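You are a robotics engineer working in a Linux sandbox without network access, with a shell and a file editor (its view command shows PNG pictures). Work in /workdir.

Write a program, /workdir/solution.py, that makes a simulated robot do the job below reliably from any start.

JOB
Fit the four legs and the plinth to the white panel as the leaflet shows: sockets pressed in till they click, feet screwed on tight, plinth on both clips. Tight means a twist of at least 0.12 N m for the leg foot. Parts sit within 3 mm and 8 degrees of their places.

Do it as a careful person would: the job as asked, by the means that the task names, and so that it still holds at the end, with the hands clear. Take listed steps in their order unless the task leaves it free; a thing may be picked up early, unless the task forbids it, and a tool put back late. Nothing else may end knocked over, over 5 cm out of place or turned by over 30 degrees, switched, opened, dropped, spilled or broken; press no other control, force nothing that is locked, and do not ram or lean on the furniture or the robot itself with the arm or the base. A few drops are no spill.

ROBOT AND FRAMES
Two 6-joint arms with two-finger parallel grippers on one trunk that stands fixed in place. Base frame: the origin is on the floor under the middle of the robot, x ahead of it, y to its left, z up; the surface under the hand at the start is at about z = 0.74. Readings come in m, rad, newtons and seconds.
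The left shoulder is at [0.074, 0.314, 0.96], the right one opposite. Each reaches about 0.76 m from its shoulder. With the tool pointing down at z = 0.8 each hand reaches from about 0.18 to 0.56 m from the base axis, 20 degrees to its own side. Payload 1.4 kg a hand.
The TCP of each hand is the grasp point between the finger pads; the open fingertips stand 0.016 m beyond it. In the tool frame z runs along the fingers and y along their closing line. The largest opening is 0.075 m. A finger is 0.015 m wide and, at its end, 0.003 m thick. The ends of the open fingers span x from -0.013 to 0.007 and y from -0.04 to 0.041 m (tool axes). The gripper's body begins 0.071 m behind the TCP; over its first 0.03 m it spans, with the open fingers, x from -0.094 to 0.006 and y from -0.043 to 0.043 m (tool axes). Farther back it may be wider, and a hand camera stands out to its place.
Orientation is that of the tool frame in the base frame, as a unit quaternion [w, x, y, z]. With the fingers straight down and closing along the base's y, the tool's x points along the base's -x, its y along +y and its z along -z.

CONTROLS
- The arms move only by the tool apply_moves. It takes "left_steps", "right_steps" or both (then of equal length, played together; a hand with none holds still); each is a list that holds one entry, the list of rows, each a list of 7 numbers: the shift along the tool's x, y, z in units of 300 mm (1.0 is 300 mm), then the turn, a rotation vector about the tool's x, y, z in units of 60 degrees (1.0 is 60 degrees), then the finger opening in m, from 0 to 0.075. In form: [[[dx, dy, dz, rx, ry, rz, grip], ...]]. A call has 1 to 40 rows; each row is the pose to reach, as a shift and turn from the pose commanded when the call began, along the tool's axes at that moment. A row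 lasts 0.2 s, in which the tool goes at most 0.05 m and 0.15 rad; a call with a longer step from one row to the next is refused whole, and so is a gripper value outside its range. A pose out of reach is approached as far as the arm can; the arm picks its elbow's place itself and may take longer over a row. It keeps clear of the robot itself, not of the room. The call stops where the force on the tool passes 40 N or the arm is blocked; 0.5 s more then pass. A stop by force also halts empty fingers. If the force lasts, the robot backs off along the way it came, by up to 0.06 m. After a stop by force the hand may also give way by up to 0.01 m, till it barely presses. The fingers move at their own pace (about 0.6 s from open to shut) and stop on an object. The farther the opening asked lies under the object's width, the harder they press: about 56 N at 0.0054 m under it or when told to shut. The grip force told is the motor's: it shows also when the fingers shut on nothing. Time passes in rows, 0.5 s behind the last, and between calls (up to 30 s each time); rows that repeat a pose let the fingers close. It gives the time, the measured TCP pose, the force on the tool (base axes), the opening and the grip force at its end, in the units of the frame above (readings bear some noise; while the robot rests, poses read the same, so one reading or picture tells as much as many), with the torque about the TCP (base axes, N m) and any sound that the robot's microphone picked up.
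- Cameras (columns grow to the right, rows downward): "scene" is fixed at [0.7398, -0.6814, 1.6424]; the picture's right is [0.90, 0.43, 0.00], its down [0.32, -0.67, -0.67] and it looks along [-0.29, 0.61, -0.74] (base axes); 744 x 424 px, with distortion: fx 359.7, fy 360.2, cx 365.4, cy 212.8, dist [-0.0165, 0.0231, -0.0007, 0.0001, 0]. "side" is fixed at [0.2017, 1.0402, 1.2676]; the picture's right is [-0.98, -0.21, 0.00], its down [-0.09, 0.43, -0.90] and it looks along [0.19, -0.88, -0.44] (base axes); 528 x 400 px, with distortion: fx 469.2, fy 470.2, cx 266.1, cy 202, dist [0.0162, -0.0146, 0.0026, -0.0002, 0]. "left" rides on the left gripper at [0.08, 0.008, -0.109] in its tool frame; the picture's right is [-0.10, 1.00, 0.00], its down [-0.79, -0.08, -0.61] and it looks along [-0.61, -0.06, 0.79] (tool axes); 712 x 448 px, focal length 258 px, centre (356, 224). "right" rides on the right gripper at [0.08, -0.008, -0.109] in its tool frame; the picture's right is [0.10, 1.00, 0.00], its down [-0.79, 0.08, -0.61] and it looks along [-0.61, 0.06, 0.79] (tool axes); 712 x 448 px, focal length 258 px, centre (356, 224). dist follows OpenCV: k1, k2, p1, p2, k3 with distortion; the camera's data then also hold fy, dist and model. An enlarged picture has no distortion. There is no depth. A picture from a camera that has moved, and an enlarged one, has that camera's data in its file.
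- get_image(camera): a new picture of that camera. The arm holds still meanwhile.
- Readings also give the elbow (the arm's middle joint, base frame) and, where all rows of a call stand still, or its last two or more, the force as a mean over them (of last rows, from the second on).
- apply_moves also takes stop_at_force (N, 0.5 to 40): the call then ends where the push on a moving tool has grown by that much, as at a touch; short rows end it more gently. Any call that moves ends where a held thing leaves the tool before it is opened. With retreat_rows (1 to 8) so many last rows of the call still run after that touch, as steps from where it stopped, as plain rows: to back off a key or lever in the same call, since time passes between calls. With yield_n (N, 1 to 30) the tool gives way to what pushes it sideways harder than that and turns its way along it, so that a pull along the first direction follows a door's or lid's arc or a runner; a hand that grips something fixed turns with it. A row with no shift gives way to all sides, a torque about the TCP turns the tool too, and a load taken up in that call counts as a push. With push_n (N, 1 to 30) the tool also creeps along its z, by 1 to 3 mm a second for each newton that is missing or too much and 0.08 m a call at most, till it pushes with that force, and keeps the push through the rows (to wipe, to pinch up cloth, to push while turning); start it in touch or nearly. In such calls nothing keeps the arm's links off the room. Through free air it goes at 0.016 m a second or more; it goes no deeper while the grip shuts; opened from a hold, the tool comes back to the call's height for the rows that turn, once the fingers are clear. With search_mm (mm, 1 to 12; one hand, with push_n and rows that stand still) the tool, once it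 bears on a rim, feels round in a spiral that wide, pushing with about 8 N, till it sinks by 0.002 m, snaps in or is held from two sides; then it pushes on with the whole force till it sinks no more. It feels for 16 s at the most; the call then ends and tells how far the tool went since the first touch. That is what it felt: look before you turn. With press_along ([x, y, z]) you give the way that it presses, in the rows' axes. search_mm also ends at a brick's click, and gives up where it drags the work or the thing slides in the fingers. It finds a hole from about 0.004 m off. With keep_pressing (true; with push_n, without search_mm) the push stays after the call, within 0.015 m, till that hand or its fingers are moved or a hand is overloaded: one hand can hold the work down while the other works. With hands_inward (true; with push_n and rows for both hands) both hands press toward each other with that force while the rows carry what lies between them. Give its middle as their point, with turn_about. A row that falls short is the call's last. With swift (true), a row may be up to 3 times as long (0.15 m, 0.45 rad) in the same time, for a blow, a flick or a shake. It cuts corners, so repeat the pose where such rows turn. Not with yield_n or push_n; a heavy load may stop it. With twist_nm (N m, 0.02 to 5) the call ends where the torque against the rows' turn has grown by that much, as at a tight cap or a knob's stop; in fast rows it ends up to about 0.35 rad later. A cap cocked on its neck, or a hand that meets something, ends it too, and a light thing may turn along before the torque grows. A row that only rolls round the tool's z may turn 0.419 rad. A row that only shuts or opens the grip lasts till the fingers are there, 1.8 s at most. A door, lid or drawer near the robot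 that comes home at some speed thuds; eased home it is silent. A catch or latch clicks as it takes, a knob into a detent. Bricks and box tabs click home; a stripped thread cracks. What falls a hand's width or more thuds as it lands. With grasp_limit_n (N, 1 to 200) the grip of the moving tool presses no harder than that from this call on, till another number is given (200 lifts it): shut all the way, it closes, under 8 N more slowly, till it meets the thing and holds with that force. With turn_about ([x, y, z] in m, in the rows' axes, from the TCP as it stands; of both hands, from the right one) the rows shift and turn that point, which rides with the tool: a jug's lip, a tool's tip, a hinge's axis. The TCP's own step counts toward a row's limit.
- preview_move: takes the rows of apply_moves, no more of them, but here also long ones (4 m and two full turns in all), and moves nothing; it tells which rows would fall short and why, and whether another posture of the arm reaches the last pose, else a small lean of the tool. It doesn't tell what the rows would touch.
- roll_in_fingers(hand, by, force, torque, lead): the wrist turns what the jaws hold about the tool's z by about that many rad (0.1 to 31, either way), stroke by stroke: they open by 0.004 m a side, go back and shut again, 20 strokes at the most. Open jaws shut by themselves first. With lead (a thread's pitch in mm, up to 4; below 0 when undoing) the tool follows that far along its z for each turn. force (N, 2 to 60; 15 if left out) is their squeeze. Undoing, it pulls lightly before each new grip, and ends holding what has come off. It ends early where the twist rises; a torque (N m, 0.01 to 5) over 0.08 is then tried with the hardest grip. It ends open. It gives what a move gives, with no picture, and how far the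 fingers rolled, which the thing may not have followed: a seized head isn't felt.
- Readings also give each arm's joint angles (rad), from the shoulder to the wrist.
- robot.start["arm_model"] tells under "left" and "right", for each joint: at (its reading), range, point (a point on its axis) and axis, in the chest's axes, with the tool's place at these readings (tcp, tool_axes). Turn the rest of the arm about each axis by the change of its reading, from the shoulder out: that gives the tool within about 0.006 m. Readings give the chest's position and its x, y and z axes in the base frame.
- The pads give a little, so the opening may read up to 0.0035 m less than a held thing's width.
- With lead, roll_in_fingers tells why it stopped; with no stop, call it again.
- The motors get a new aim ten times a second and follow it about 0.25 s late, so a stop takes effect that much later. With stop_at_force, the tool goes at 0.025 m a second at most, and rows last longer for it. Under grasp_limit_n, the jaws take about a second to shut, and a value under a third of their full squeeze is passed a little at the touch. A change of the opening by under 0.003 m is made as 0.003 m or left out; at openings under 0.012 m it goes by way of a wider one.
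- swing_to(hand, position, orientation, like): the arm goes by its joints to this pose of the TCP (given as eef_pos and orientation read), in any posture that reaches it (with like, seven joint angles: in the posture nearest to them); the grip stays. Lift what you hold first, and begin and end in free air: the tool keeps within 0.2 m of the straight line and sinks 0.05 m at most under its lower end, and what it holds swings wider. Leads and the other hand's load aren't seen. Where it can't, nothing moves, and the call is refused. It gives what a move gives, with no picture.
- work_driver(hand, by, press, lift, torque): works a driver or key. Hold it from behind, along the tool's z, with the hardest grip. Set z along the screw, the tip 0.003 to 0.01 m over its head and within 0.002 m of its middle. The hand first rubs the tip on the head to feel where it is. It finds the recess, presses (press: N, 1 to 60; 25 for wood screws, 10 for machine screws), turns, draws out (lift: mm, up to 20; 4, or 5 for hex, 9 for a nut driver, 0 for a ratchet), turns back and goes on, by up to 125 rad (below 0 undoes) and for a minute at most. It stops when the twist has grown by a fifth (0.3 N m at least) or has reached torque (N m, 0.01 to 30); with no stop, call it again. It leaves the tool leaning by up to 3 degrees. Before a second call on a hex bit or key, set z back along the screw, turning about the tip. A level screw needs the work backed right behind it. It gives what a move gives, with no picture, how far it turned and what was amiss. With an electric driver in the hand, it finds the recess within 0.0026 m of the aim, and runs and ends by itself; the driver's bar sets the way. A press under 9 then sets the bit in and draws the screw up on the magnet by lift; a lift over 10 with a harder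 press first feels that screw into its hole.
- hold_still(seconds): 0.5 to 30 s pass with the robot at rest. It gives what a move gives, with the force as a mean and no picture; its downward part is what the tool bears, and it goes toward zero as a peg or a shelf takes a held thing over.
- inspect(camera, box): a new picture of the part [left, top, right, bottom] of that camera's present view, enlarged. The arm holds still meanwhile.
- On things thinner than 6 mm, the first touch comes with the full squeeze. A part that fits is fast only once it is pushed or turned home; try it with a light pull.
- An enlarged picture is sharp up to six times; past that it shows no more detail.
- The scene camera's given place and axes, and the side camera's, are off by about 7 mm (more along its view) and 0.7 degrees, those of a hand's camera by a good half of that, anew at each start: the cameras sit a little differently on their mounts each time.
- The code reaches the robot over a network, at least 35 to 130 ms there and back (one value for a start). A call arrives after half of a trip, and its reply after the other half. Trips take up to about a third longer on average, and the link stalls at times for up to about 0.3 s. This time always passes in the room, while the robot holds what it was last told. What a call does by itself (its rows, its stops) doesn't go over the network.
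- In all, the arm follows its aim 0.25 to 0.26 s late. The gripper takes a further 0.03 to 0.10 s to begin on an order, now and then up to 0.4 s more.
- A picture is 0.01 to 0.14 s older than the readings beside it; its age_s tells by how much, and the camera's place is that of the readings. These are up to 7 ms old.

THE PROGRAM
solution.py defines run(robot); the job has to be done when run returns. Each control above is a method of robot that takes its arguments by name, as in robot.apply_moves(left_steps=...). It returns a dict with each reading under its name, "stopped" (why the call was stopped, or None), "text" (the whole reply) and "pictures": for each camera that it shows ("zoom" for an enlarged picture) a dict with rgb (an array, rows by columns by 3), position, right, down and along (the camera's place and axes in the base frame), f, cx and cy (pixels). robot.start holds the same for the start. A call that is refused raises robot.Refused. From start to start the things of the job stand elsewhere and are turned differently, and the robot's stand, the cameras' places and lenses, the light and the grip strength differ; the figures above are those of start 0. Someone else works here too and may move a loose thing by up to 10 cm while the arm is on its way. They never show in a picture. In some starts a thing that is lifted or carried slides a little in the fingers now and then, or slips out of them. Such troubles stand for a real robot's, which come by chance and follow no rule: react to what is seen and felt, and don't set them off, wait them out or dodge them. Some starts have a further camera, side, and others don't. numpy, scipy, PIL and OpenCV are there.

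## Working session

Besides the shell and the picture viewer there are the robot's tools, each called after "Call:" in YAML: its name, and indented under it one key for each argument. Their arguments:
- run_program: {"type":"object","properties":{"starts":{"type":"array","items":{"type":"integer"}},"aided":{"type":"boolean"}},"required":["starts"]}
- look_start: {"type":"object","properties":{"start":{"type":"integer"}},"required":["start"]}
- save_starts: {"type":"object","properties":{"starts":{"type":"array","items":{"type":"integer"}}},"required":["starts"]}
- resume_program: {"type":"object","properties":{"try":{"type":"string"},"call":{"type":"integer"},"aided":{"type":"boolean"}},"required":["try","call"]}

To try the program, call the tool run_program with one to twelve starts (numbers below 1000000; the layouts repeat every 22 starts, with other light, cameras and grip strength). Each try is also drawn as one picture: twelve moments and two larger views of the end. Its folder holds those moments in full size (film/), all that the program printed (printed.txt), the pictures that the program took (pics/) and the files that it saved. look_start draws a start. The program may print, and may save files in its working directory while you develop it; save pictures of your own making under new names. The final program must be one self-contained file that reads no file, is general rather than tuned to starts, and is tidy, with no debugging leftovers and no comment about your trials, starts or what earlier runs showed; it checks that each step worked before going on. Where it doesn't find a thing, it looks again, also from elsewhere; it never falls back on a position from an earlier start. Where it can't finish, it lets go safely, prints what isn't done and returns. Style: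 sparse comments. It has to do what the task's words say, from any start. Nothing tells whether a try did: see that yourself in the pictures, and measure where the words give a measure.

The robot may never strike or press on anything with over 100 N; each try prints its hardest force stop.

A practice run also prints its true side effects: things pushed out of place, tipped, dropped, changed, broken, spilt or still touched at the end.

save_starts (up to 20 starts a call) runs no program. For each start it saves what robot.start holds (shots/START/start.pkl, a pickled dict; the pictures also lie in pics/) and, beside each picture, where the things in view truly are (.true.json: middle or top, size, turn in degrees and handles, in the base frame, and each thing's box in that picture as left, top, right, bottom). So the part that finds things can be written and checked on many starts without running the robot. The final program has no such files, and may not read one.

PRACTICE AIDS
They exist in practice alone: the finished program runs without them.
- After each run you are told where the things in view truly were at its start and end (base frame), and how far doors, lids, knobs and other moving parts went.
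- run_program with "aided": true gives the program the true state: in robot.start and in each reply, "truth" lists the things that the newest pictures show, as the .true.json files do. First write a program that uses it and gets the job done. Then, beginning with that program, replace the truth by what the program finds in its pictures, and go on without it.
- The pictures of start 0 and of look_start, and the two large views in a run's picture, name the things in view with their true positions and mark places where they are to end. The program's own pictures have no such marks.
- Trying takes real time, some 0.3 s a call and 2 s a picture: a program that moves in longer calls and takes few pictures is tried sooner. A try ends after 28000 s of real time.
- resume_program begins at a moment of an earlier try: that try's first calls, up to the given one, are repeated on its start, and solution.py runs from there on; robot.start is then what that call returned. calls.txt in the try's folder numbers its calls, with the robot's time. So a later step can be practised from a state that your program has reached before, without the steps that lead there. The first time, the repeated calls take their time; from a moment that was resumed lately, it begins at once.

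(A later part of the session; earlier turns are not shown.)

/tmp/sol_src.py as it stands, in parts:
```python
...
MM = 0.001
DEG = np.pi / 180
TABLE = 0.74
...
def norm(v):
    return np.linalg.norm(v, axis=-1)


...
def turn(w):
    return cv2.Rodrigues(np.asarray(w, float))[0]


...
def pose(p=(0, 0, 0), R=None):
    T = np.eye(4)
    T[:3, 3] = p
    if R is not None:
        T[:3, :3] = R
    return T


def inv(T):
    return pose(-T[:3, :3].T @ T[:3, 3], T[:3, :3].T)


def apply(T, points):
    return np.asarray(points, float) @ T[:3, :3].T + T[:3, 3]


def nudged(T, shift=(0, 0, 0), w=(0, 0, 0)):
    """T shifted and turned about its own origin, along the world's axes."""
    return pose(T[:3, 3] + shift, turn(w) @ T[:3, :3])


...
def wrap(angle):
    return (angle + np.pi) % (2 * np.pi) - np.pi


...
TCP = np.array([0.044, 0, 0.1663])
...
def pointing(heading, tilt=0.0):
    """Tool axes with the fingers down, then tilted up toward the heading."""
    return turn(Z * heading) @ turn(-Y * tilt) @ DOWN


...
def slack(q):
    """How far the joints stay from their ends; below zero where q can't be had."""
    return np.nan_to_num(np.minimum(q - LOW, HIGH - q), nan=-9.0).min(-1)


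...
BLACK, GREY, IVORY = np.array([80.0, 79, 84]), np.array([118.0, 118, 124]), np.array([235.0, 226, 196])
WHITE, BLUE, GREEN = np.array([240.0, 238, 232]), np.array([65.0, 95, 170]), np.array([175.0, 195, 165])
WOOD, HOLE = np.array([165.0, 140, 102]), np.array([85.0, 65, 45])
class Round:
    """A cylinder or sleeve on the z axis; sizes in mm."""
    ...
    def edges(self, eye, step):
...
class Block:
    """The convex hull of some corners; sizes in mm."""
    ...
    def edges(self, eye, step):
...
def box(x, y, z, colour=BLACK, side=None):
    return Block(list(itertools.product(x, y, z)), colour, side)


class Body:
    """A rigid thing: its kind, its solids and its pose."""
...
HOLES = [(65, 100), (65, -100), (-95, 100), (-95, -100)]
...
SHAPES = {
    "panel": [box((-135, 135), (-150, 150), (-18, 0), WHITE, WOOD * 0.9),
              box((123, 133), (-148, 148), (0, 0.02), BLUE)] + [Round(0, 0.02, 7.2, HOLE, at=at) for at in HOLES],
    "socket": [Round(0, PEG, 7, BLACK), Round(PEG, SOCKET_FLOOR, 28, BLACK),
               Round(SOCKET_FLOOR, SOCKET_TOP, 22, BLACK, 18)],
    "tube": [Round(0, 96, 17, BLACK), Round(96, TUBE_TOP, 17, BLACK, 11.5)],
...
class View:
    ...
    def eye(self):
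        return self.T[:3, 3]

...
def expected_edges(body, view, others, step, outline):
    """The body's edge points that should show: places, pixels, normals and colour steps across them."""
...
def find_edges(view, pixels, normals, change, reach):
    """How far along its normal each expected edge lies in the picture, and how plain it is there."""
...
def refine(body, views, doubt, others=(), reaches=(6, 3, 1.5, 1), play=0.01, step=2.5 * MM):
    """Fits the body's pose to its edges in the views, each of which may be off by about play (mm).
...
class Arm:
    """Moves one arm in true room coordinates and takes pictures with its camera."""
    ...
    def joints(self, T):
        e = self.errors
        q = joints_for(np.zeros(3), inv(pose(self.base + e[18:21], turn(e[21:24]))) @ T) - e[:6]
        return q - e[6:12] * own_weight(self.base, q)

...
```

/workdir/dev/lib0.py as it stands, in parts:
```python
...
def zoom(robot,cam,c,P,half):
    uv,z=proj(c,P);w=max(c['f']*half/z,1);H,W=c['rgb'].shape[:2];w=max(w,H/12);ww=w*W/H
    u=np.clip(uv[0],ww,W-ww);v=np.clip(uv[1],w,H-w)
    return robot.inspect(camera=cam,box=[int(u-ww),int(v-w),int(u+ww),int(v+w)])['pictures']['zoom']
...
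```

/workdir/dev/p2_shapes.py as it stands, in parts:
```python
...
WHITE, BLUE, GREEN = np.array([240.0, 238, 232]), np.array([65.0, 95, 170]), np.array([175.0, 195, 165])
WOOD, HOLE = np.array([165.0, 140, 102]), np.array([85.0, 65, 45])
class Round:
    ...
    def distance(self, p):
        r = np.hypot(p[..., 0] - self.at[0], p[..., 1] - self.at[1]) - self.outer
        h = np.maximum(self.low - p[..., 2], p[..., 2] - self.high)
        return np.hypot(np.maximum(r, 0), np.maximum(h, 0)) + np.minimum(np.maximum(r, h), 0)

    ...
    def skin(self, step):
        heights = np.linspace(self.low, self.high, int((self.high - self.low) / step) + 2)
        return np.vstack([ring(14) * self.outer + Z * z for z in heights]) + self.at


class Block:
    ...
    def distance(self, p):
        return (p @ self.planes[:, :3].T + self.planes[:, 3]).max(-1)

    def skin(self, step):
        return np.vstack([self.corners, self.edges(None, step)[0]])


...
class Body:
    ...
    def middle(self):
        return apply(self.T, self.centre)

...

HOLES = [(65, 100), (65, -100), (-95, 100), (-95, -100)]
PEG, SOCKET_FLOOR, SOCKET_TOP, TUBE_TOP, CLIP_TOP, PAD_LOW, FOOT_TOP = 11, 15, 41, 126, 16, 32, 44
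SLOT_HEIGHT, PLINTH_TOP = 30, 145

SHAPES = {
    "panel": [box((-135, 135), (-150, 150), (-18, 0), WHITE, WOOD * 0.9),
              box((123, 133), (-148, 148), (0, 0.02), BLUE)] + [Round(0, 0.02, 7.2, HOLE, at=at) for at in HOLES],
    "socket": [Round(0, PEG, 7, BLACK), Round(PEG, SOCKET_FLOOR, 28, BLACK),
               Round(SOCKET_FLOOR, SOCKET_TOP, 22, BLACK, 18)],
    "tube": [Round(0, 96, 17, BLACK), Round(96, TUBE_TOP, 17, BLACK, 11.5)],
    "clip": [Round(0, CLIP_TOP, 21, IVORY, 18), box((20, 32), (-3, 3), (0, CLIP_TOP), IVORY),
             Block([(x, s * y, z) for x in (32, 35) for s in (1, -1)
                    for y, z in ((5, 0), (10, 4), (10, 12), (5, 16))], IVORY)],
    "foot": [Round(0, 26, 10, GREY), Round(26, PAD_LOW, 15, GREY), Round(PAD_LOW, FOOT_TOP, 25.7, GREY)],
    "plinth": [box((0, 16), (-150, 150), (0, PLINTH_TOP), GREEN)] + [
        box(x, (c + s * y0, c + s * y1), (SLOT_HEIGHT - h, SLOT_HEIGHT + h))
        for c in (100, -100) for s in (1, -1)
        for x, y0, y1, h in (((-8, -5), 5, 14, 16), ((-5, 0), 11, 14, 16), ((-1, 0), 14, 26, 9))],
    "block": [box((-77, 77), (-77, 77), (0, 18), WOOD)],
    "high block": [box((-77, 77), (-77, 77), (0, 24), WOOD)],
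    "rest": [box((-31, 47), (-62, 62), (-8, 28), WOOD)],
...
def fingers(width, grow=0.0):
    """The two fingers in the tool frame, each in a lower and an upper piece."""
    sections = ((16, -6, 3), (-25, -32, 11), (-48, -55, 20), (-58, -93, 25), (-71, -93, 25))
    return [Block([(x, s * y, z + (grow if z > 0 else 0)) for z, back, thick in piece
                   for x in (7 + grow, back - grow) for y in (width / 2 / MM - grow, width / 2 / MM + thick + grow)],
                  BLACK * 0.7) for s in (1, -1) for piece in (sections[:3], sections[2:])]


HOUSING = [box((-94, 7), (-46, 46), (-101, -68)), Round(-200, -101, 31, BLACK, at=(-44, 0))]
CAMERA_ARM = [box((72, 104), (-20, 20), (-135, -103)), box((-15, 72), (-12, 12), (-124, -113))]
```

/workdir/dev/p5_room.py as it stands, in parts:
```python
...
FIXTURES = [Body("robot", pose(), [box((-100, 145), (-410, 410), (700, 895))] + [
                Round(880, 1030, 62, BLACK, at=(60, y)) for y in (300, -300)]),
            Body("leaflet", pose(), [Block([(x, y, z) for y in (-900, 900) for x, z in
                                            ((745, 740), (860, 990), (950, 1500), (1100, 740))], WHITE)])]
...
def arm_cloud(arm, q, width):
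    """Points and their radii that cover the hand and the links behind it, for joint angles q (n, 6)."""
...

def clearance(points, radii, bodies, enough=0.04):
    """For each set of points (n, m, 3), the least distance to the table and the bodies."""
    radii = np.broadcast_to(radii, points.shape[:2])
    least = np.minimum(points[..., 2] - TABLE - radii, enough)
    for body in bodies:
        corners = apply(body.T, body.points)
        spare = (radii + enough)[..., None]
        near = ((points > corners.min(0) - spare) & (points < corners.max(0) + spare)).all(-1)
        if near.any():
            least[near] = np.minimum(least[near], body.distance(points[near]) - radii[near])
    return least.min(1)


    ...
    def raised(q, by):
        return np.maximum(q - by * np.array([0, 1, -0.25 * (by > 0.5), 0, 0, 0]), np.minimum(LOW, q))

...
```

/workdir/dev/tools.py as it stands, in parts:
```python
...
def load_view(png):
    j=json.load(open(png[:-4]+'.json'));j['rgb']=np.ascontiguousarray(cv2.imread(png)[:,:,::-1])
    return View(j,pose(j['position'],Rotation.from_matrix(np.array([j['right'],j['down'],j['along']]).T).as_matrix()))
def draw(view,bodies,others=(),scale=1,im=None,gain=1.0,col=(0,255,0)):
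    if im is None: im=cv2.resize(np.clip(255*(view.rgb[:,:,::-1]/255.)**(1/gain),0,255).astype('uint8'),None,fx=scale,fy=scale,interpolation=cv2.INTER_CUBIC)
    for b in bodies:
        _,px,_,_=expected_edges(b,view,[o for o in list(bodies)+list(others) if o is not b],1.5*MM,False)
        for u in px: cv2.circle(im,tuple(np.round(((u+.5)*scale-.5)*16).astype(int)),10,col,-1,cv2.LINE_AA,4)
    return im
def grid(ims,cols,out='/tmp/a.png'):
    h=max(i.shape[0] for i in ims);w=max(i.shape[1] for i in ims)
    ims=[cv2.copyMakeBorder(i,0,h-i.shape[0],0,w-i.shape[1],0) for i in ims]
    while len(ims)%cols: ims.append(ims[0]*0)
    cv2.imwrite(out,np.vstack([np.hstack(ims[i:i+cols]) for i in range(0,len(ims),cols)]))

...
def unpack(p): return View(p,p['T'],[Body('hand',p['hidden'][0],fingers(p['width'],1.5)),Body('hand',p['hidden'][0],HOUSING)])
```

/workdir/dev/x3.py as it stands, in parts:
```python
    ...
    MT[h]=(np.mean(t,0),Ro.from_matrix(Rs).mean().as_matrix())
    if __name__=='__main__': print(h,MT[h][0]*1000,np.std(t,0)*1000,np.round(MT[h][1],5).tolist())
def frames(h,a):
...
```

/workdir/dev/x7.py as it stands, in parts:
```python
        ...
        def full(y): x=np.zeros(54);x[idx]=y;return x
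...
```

View /tmp/a.png

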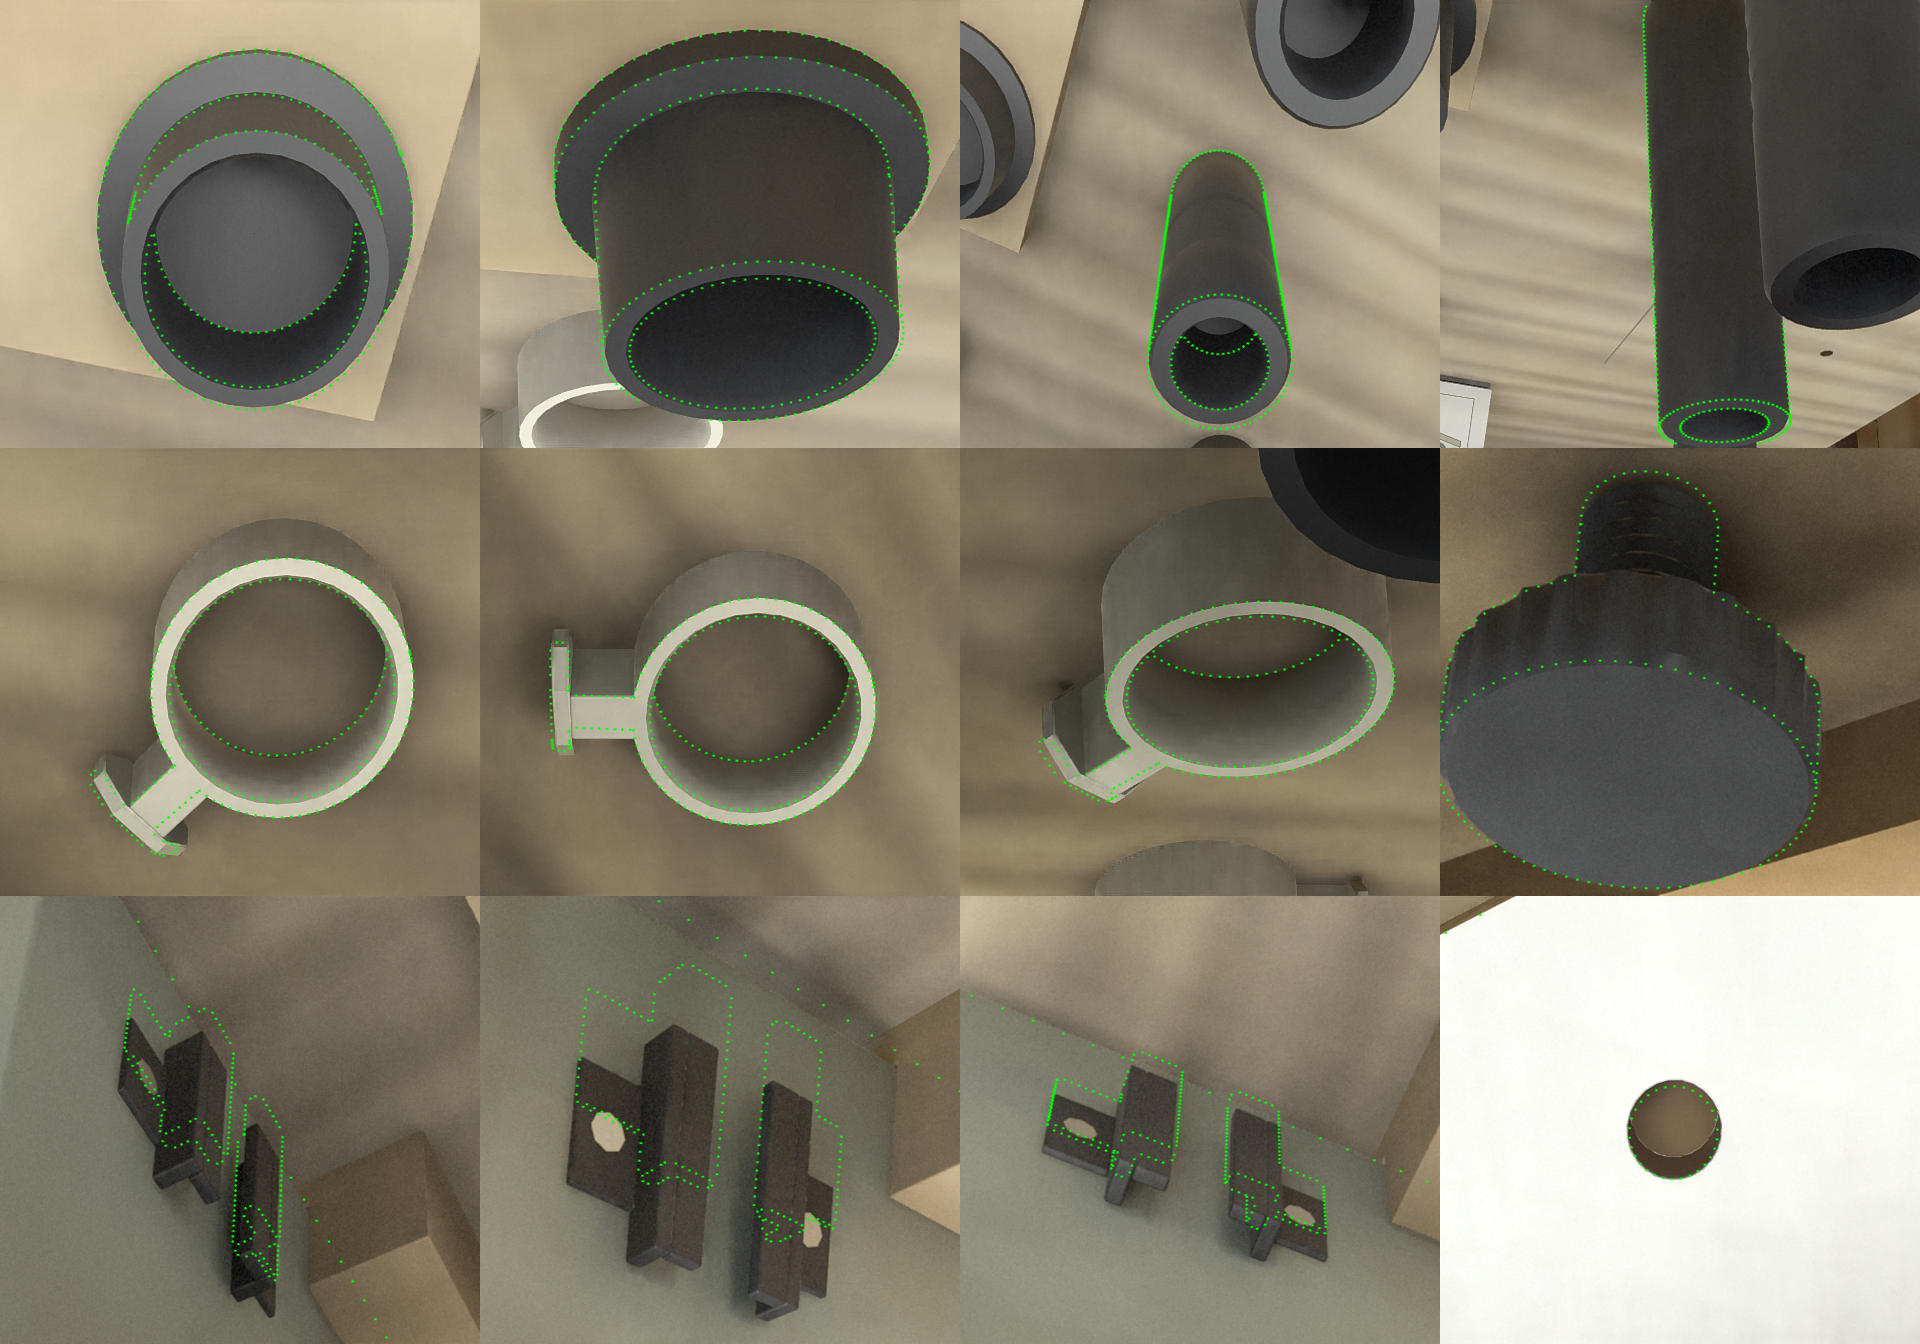

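```bash
cd /workdir/dev; cat > x17.py <<'E'
from tools import *
from scipy.spatial import cKDTree
D=[pickle.load(open(f'../runs/019_start{s}/close.pkl','rb')) for s in (3,8)]
def hexa(p): return Block([(x,s*y,z) for x in (p['x0'],p['x1']) for s in (1,-1) for y,z in ((p['y0'],16-p['h']),(p['y1'],16-p['h']+p['c']),(p['y1'],16-p['c']),(p['y0'],16))],IVORY)
M={'socket':(dict(rp=7,z0=10.5,rf=28,z1=15,ro=22,ri=18,zf=15.1),lambda p:[Round(0,p['z0'],p['rp'],BLACK),Round(p['z0'],p['z1'],p['rf'],BLACK),Round(p['z1'],41,p['ro'],BLACK,p['ri'])]),
 'tube':(dict(z0=0,r=16.7,ri=11.7,zf=96),lambda p:[Round(p['z0'],p['zf'],p['r'],BLACK),Round(p['zf'],126,p['r'],BLACK,p['ri'])]),
 'clip':(dict(h=16,ro=21,ri=18,n=4,x0=32,x1=34.8,y0=5,y1=10,c=4),lambda p:[Round(16-p['h'],16,p['ro'],IVORY,p['ri']),box((20,p['x0']),(-p['n'],p['n']),(16-p['h'],16),IVORY),hexa(p)]),
 'foot':(dict(z0=0,rs=10,z1=26,rc=15,z2=32,r=25.7),lambda p:[Round(p['z0'],p['z1'],p['rs'],BLACK),Round(p['z1'],p['z2'],p['rc'],BLACK),Round(p['z2'],44,p['r'],GREY)]),
 'panel':(dict(r=7.5,),lambda p:SHAPES['panel'][:2]+[Round(0,.02,p['r'],HOLE,at=at) for at in HOLES])}
def fit(kind,P,make,sets,reaches=(3,2,1,.7,.5,.5),step=1.5*MM):
    names=list(P);P0=dict(P);nv=sum(len(V) for _,V,_ in sets);N=len(names)+6*len(sets)+6*nv
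    acc=np.zeros(N)
    for reach in reaches:
        rows=[];col=len(names)+6*len(sets);sol=make(P);alt=[make({**P,n:P[n]+.01}) for n in names]
        for k,(b,V,oth) in enumerate(sets):
            b.solids=sol
            for v in V:
                pts,px,nr,ch=expected_edges(b,v,oth,step,False);col+=6
                if len(pts)<5: continue
                le=apply(inv(b.T),v.eye);allp=lambda so:np.vstack([s.edges(le,step)[0] for s in so]);A=allp(sol)
                i=cKDTree(A).query(apply(inv(b.T),pts))[1]
                p=(pts-v.eye)@v.T[:3,:3];sc=v.f/p[:,2];miss,mer=find_edges(v,px,nr,ch,max(2,reach*MM*np.median(sc)))
                ac=np.c_[nr,-(nr*p[:,:2]).sum(1)/p[:,2]]*sc[:,None]@v.T[:3,:3].T
                J=np.zeros((len(pts),N))
                for j,so in enumerate(alt):
                    A2=allp(so);j2=cKDTree(A2).query(A[i]);dd=(A2[j2[1]]-A[i])*(j2[0]<.05*MM)[:,None];J[:,j]=((dd@b.T[:3,:3].T)*ac).sum(1)/.01
                J[:,len(names)+6*k:len(names)+6*k+6]=np.c_[ac,np.cross(pts-b.T[:3,3],ac)]
                J[:,col-6:col]=-np.c_[ac,np.cross(pts-v.eye,ac)]
                rows.append((J/sc[:,None]/MM,miss/sc/MM,mer>.1))
        J,m,ok=(np.concatenate(x) for x in zip(*rows))
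        sig=np.r_[np.full(len(names),3.),np.tile([.01]*3+[.05]*3,len(sets)),np.tile([.0006]*3+[.002]*3,nv)]
        d=np.zeros(N)
        for soft in(1,.6,.4,.25,.2):
            w=ok/(1+((m-J@d)/max(.15,soft*reach))**2)**2/.2**2/6;H=J.T@(J*w[:,None])+np.diag(sig**-2);d=np.linalg.solve(H,J.T@(w*m)-acc*sig**-2)
        acc+=d
        for j,n in enumerate(names): P[n]+=d[j]
        col=len(names)+6*len(sets)
        for k,(b,V,_) in enumerate(sets):
            e=d[len(names)+6*k:][:6];b.T=nudged(b.T,e[:3],e[3:])
            for v in V: v.T=nudged(v.T,d[col:col+3],d[col+3:col+6]);col+=6
    sd=np.sqrt(np.diag(np.linalg.inv(H)))
    print(kind,' '.join('%s %.2f±%.2f'%(n,P[n],sd[j]) for j,n in enumerate(names)),'inl %.2f'%(ok&(abs(m-J@d)<.3)).mean(),'z',[round((b.T[2,3]-TABLE)*1e3,1) for b,_,_ in sets])
def getsets(kind,make,P):
    sets=[]
    for d in D:
        TH=[Body(k,T) for k,T in d['things']]
        for k in (0,1):
            if (kind,k) not in d: continue
            T,L=d[kind,k];V=[unpack(p) for p in L];b=Body(kind,T,make(P));oth=[o for o in TH if norm(o.T[:3,3]-T[:3,3])>1e-6 and o.kind!='rest' and norm(o.middle-b.middle)<.3]
            refine(b,V,[3,3,3,3,3,5],oth,(4,2),1.0,1.5*MM);sets.append((b,V,oth))
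    return sets
if __name__=='__main__':
  for kind,(P,make) in M.items(): fit(kind,P,make,getsets(kind,make,P))
E
python3 x17.py
cat > x18.py <<'E'
from tools import *
import glob
n=0
for f in sorted(glob.glob('../runs/0*/pics/*zoom.png')):
    j=json.load(open(f[:-4]+'.json'))
    for g in glob.glob(f.rsplit('/',1)[0]+'/*t.json'):
        k=json.load(open(g))
        if 'position' in k and np.allclose(k['position'],j['position'],atol=2e-5) and n<6:
            a=load_view(g[:-5]+'.png');z=load_view(f);s=z.f/a.f
            Mx=np.float32([[s,0,z.centre[0]-s*a.centre[0]],[0,s,z.centre[1]-s*a.centre[1]]])
            up=cv2.warpAffine(a.rgb,Mx,tuple(z.size),flags=cv2.INTER_CUBIC)
            G=lambda x:cv2.GaussianBlur(cv2.cvtColor(x,cv2.COLOR_RGB2GRAY).astype('float32'),(0,0),s)
            W=cv2.findTransformECC(G(up),G(z.rgb),np.eye(2,3,dtype='float32'),cv2.MOTION_TRANSLATION)[1]
            print(f[8:],'zoom %.1f'%s,'shift in wide px',W[:,2]/s);n+=1;break
    if n>=6: break
E
python3 x18.py
```

```text
socket rp 7.00±3.00 z0 11.06±0.06 rf 27.89±0.04 z1 15.02±0.05 ro 21.44±0.03 ri 18.39±0.03 zf 15.10±3.00 inl 0.77 z [np.float64(7.8), np.float64(2.0), np.float64(0.2), np.float64(0.8)]
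tube z0 3.40±0.22 r 16.87±0.02 ri 11.66±0.03 zf 94.10±0.42 inl 0.80 z [np.float64(1.4), np.float64(1.4), np.float64(0.4), np.float64(0.2)]
clip h 17.44±0.10 ro 20.98±0.03 ri 18.48±0.03 n 3.97±0.04 x0 31.53±0.07 x1 34.50±0.06 y0 4.69±0.16 y1 9.97±0.08 c 4.98±0.12 inl 0.90 z [np.float64(0.8), np.float64(0.4), np.float64(-0.2), np.float64(1.1)]
foot z0 0.24±0.15 rs 9.50±0.08 z1 24.13±0.09 rc 14.86±0.25 z2 31.56±0.07 r 25.43±0.05 inl 0.49 z [np.float64(0.1), np.float64(1.0), np.float64(6.4), np.float64(9.2)]
panel r 7.69±0.03 inl 0.97 z [np.float64(17.0), np.float64(16.0)]
006_start8/pics/020_zoom.png zoom 6.0 shift in wide px [ 0.1125 -0.1644]
011_start2/pics/007_zoom.png zoom 1.8 shift in wide px [-0.0196 -0.0683]
011_start2/pics/018_zoom.png zoom 6.0 shift in wide px [-0.021  -0.3149]
011_start2/pics/020_zoom.png zoom 2.4 shift in wide px [-0.0565 -0.0981]
011_start2/pics/024_zoom.png zoom 6.0 shift in wide px [-0.0154 -0.1447]
011_start2/pics/038_zoom.png zoom 5.1 shift in wide px [ 0.0392 -0.1955]
```

```bash
cd /workdir/dev; cat > x19.py <<'E'
from x17 import *
P=dict(z0=27,z1=63,xo=-8,xi=-5,yl=5,yw=11,yo=14,p0=36,p1=54,py=26,px=-1.,c=100)
def make(p): return [box((0,16),(-150,150),(0,145),GREEN)]+[box(x,(c+s*y0,c+s*y1),z) for c in(p['c'],-p['c']) for s in(1,-1) for x,y0,y1,z in(((p['xo'],p['xi']),p['yl'],p['yo'],(p['z0'],p['z1'])),((p['xi'],0),p['yw'],p['yo'],(p['z0'],p['z1'])),((p['px'],0),p['yo'],p['py'],(p['p0'],p['p1'])))]
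sets=[]
for d in D:
    TH=[Body(k,T) for k,T in d['things']];T,L=d['plinth',0];sets.append((Body('plinth',T,make(P)),[unpack(p) for p in L],[o for o in TH if o.kind!='plinth']))
P.pop('c');mk=lambda p:make({**p,'c':100})
fit('plinth',P,mk,sets,(6,5,4,3,2,1,.7,.5))
ims=[]
for b,V,o in sets:
    for v in V[:4]: ims.append(draw(v,[b],o,gain=1.8,col=(0,0,255))[:,116:596])
grid(ims,4)
E
python3 x19.py
```

```text
plinth z0 24.55±0.24 z1 59.73±0.29 xo -7.74±0.06 xi -5.18±0.08 yl 5.59±0.04 yw 11.57±0.07 yo 14.29±0.05 p0 32.42±0.25 p1 51.86±0.27 py 25.76±0.07 px -1.32±0.07 inl 0.85 z [np.float64(5.5), np.float64(7.5)]
```

View /tmp/a.png

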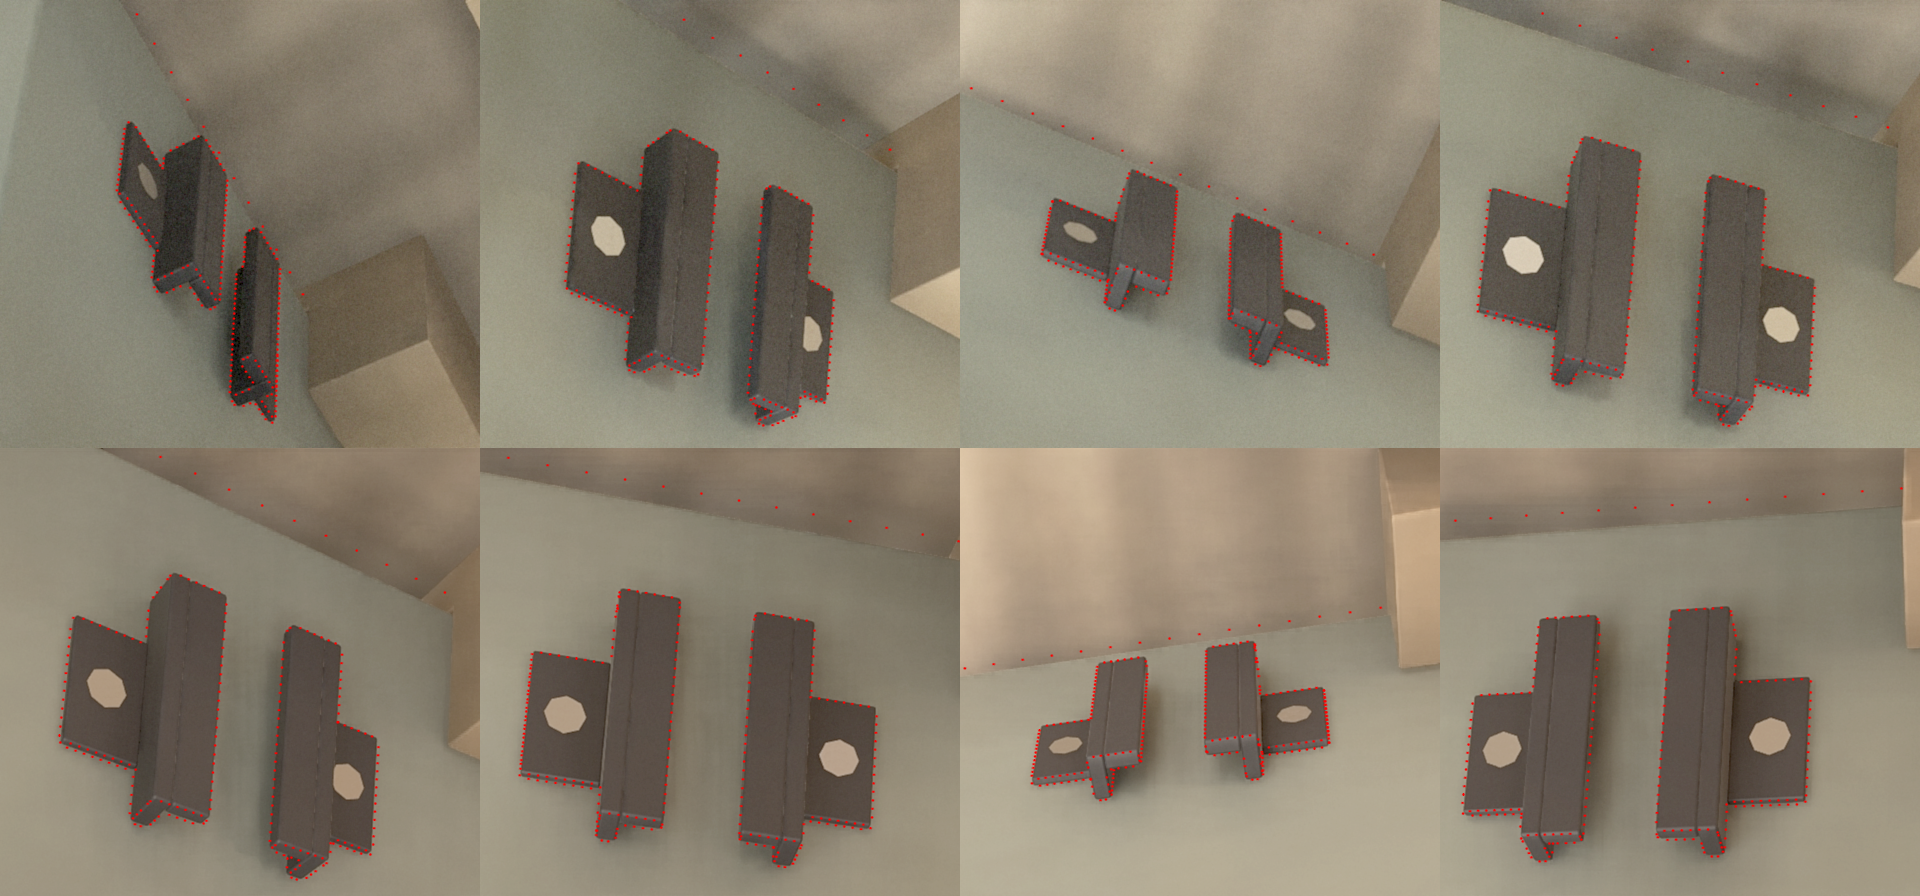

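```bash
cd /workdir/dev; python3 - <<'E'
s=open('p2_shapes.py').read()
i=s.index('HOLES = ');j=s.index('    "block":')
s=s[:i]+'''HOLES = [(65, 100), (65, -100), (-95, 100), (-95, -100)]
PEG, SOCKET_FLOOR, SOCKET_TOP, TUBE_TOP, CLIP_TOP, STEM, FOOT_TOP = 11, 15, 41, 126, 16, 24, 44
SLOT_HEIGHT, PLINTH_TOP = 40, 145

SHAPES = {
    "panel": [box((-135, 135), (-150, 150), (-18, 0), WHITE, WOOD * 0.9),
              box((123, 133), (-148, 148), (0, 0.02), BLUE)] + [Round(0, 0.02, 7.7, HOLE, at=at) for at in HOLES],
    "socket": [Round(0, PEG, 7, BLACK), Round(PEG, SOCKET_FLOOR, 27.9, BLACK),
               Round(SOCKET_FLOOR, SOCKET_TOP, 21.45, BLACK, 18.4)],
    "tube": [Round(0, 94, 16.9, BLACK), Round(94, TUBE_TOP, 16.9, BLACK, 11.65)],
    "clip": [Round(0, CLIP_TOP, 21, IVORY, 18.5), box((20, 31.5), (-4, 4), (0, CLIP_TOP), IVORY),
             Block([(x, s * y, z) for x in (31.5, 34.5) for s in (1, -1)
                    for y, z in ((5, 0), (10, 5), (10, 11), (5, 16))], IVORY)],
    "foot": [Round(0, STEM, 9.6, BLACK), Round(STEM, 32, 15, BLACK), Round(32, FOOT_TOP, 25.5, GREY)],
    "plinth": [box((0, 16), (-150, 150), (0, PLINTH_TOP), GREEN)] + [
        box(x, (c + s * y0, c + s * y1), (SLOT_HEIGHT - h, SLOT_HEIGHT + h))
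        for c in (100, -100) for s in (1, -1)
        for x, y0, y1, h in (((-7.8, -5.2), 5.6, 14.2, 17.7), ((-5.2, 0), 11.5, 14.2, 17.7),
                             ((-1.3, 0), 14.2, 25.8, 9.8))],
'''+s[j:]
open('p2_shapes.py','w').write(s)
E
cat > p7_grasp.py <<'E'


# ---------------------------------------------------------------- choosing grasps

# Width between the fingers, height of the pinch on the part, and how far beyond the TCP the pinch lies (mm).
GRIPS = {"socket": (43, 30, 5), "tube": (34, 100, 0), "foot": (51, 38, 3), "clip": (42, 13, 9), "plinth": (16, 120, 0)}
FLAT = ("panel", "block", "high block", "robot")


def opening_for(kind):
    return (GRIPS[kind][0] + 18) * MM


@functools.cache
def grasps(kind):
    """Tool poses in the part's frame. Those in one row hold the part alike, so one may stand in for another."""
    width, height, beyond = GRIPS[kind]
    back = pose(np.array([2, 0, -beyond]) * MM)
    if kind == "clip":
        rows = [[pose(height * MM * Z, pointing(heading * DEG, tilt * DEG))] for tilt in (-25, 0, 20, 35, 42, 50)
                for heading in range(-180, 180, 15) if abs(wrap(2 * heading * DEG)) < 125 * DEG]
        rows += [[pose(CLIP_TOP * MM * Z, turn(X * np.pi)) @ row[0]] for row in rows]
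    elif kind == "plinth":
        rows = [[pose(np.array([8, 0, height]) * MM, pointing(heading * DEG, tilt * DEG))]
                for tilt in range(-40, 60, 10) for heading in (-90, 90)]
    else:
        rows = [[pose(height * MM * Z, pointing(heading * DEG, tilt * DEG)) for heading in range(0, 360, 10)]
                for tilt in [*range(-180, -40, 10), *range(-40, 60, 5), *range(60, 180, 10)]]
    part, hand = Body(kind, pose()), Body("hand", pose(), fingers((width + 2) * MM) + HOUSING + CAMERA_ARM)
    rows = np.array(rows) @ back
    points = np.vstack([solid.skin(4 * MM) for solid in part.solids])
    return rows[[hand.distance(apply(inv(row[0]), points)).min() > 0 for row in rows]]


def backed(T, back, up=0.0):
    """Tool poses drawn back along the fingers and raised."""
    T = T.copy()
    T[..., :3, 3] += up * Z - back * T[..., :3, 2]
    return T


def ratings(arm, kind, T, bodies, rises):
    """How well the arm can take each grasp of a part at T and lift it by the rises; -inf where it can't."""
    tools = T @ grasps(kind)
    stations = np.array([tools, backed(tools, 0.03), backed(tools, 0.03, 0.05)] + [backed(tools, 0, up) for up in rises])
    q = arm.joints(stations)
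    spare = slack(q).min(0)
    rating = np.full(spare.shape, -np.inf)
    able = (spare > 0.03) & (tools[..., 2, 2] < -0.3)
    if able.any():
        q = q[:, able]
        cloud = arm_cloud(arm, q.reshape(-1, 6), opening_for(kind))
        flat, loose = (clearance(*cloud, [b for b in bodies if (b.kind in FLAT) == low], 0.014, low)
                       .reshape(len(q), -1).min(0) for low in (True, False))
        ease = np.minimum(spare[able] / 0.25, 1) - np.arccos(-tools[able][:, 2, 2]) - abs(q[0, :, 4:]) @ [0.6, 0.15]
        rating[able] = np.where((flat > MM) & (loose > 2 * MM), 150 * loose + 100 * np.minimum(flat, 0.005) + ease, -np.inf)
    return rating
E
python3 - <<'E'
s=open('/workdir/dev/p5_room.py').read()
s=s.replace('''def clearance(points, radii, bodies, enough=0.04):''','''def clearance(points, radii, bodies, enough=0.04, table=True):''')
s=s.replace('''    least = np.minimum(points[..., 2] - TABLE - radii, enough)
''','''    least = np.minimum(points[..., 2] - TABLE * table - radii, enough)
''')
open('/workdir/dev/p5_room.py','w').write(s)
E
cat > x20.py <<'E'
from tools import *
class Rb: pass
r=Rb();r.start=pickle.load(open('../shots/2/start.pkl','rb'));A=[Arm(r,'left'),Arm(r,'right')]
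for k in GRIPS:
    G=grasps(k);print(k,G.shape,np.unique(np.degrees(np.arctan2(-G[:,0,2,0],-G[:,0,2,2])).round()))
d=pickle.load(open('../runs/019_start3/close.pkl','rb'));TH=[Body(k,T) for k,T in d['things']]
for b in TH:
    if b.kind in GRIPS:
        t=time.time();o=[]
        for a in A:
            R=ratings(a,b.kind,b.T,[x for x in TH if x is not b and not(b.kind=='plinth' and x.kind=='rest')]+FIXTURES,(.04,));G=grasps(b.kind);ok=np.isfinite(R.max(1));tl=np.degrees(np.arctan2(-G[:,0,2,0],-G[:,0,2,2])).round()
            o.append('%s n%d tilt %s..%s best %.2f@%d'%(a.side,np.isfinite(R).sum(),tl[ok].min(),tl[ok].max(),R.max(),tl[R.max(1).argmax()]) if ok.any() else '-')
        print(b.kind,b.middle.round(2),o,'%.2fs'%(time.time()-t))
E
python3 x20.py
```

```text
socket (31, 36, 4, 4) [-80. -70. -60. -50. -40. -35. -30. -25. -20. -15. -10.  -5.  -0.   5.  10.  15.  20.  25.  30.  35.  40.  45.  50.  55.  60.  70.  80.  90. 100. 110. 120.]
tube (38, 36, 4, 4) [-120. -110. -100.  -90.  -80.  -70.  -60.  -50.  -40.  -35.  -30.  -25.  -20.  -15.  -10.   -5.   -0.    5.   10.   15.   20.   25.   30.   35.   40.   45.   50.   55.
   60.   70.   80.   90.  100.  110.  120.  130.  140.  150.]
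foot (46, 36, 4, 4) [-180. -170. -160. -150. -140. -130. -120. -110. -100.  -90.  -80.  -70.  -60.  -50.  -40.  -35.  -30.  -25.  -20.  -15.  -10.   -5.   -0.    5.   10.   15.   20.   25.
   30.   35.   40.   45.   50.   55.   60.   70.   80.   90.  100.  110.  120.  130.  140.  150.  160.  170.]
clip (184, 1, 4, 4) [-180. -160. -145. -138. -130.  -25.   -0.   20.   35.   42.   50.  155.  180.]
plinth (12, 1, 4, 4) [-20. -10.  -0.  10.  20.  30.]
plinth [ 0.49 -0.31  0.82] ['-', 'right n3 tilt 10.0..30.0 best 3.24@20'] 0.01s
tube [0.56 0.33 0.8 ] ['left n187 tilt -70.0..70.0 best 3.30@15', '-'] 0.27s
tube [0.44 0.51 0.8 ] ['left n239 tilt -60.0..70.0 best 3.41@10', '-'] 0.44s
tube [0.54 0.56 0.8 ] ['left n115 tilt -70.0..70.0 best 3.14@25', '-'] 0.18s
socket [0.3  0.41 0.76] ['left n278 tilt -50.0..50.0 best 3.53@-15', '-'] 0.53s
tube [0.37 0.5  0.8 ] ['left n355 tilt -70.0..70.0 best 3.47@5', '-'] 0.49s
socket [0.3  0.33 0.76] ['left n298 tilt -50.0..50.0 best 3.54@-15', 'right n14 tilt 40.0..50.0 best 2.69@45'] 0.54s
socket [0.44 0.42 0.77] ['left n188 tilt -40.0..55.0 best 3.57@0', '-'] 0.50s
foot [ 0.34 -0.21  0.76] ['left n68 tilt -30.0..60.0 best 3.08@30', 'right n223 tilt -50.0..60.0 best 3.54@0'] 0.71s
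foot [ 0.54 -0.41  0.76] ['-', 'right n111 tilt -50.0..60.0 best 3.36@15'] 0.33s
socket [0.29 0.57 0.76] ['left n266 tilt -50.0..55.0 best 3.58@0', '-'] 0.55s
foot [ 0.64 -0.11  0.76] ['-', 'right n32 tilt 35.0..50.0 best 2.99@35'] 0.12s
foot [ 0.34 -0.12  0.76] ['left n164 tilt -40.0..60.0 best 3.35@15', 'right n333 tilt -50.0..60.0 best 3.54@0'] 0.83s
clip [0.54 0.41 0.75] ['left n5 tilt -0.0..20.0 best 2.84@20', '-'] 0.06s
clip [0.62 0.42 0.75] ['-', '-'] 0.02s
```

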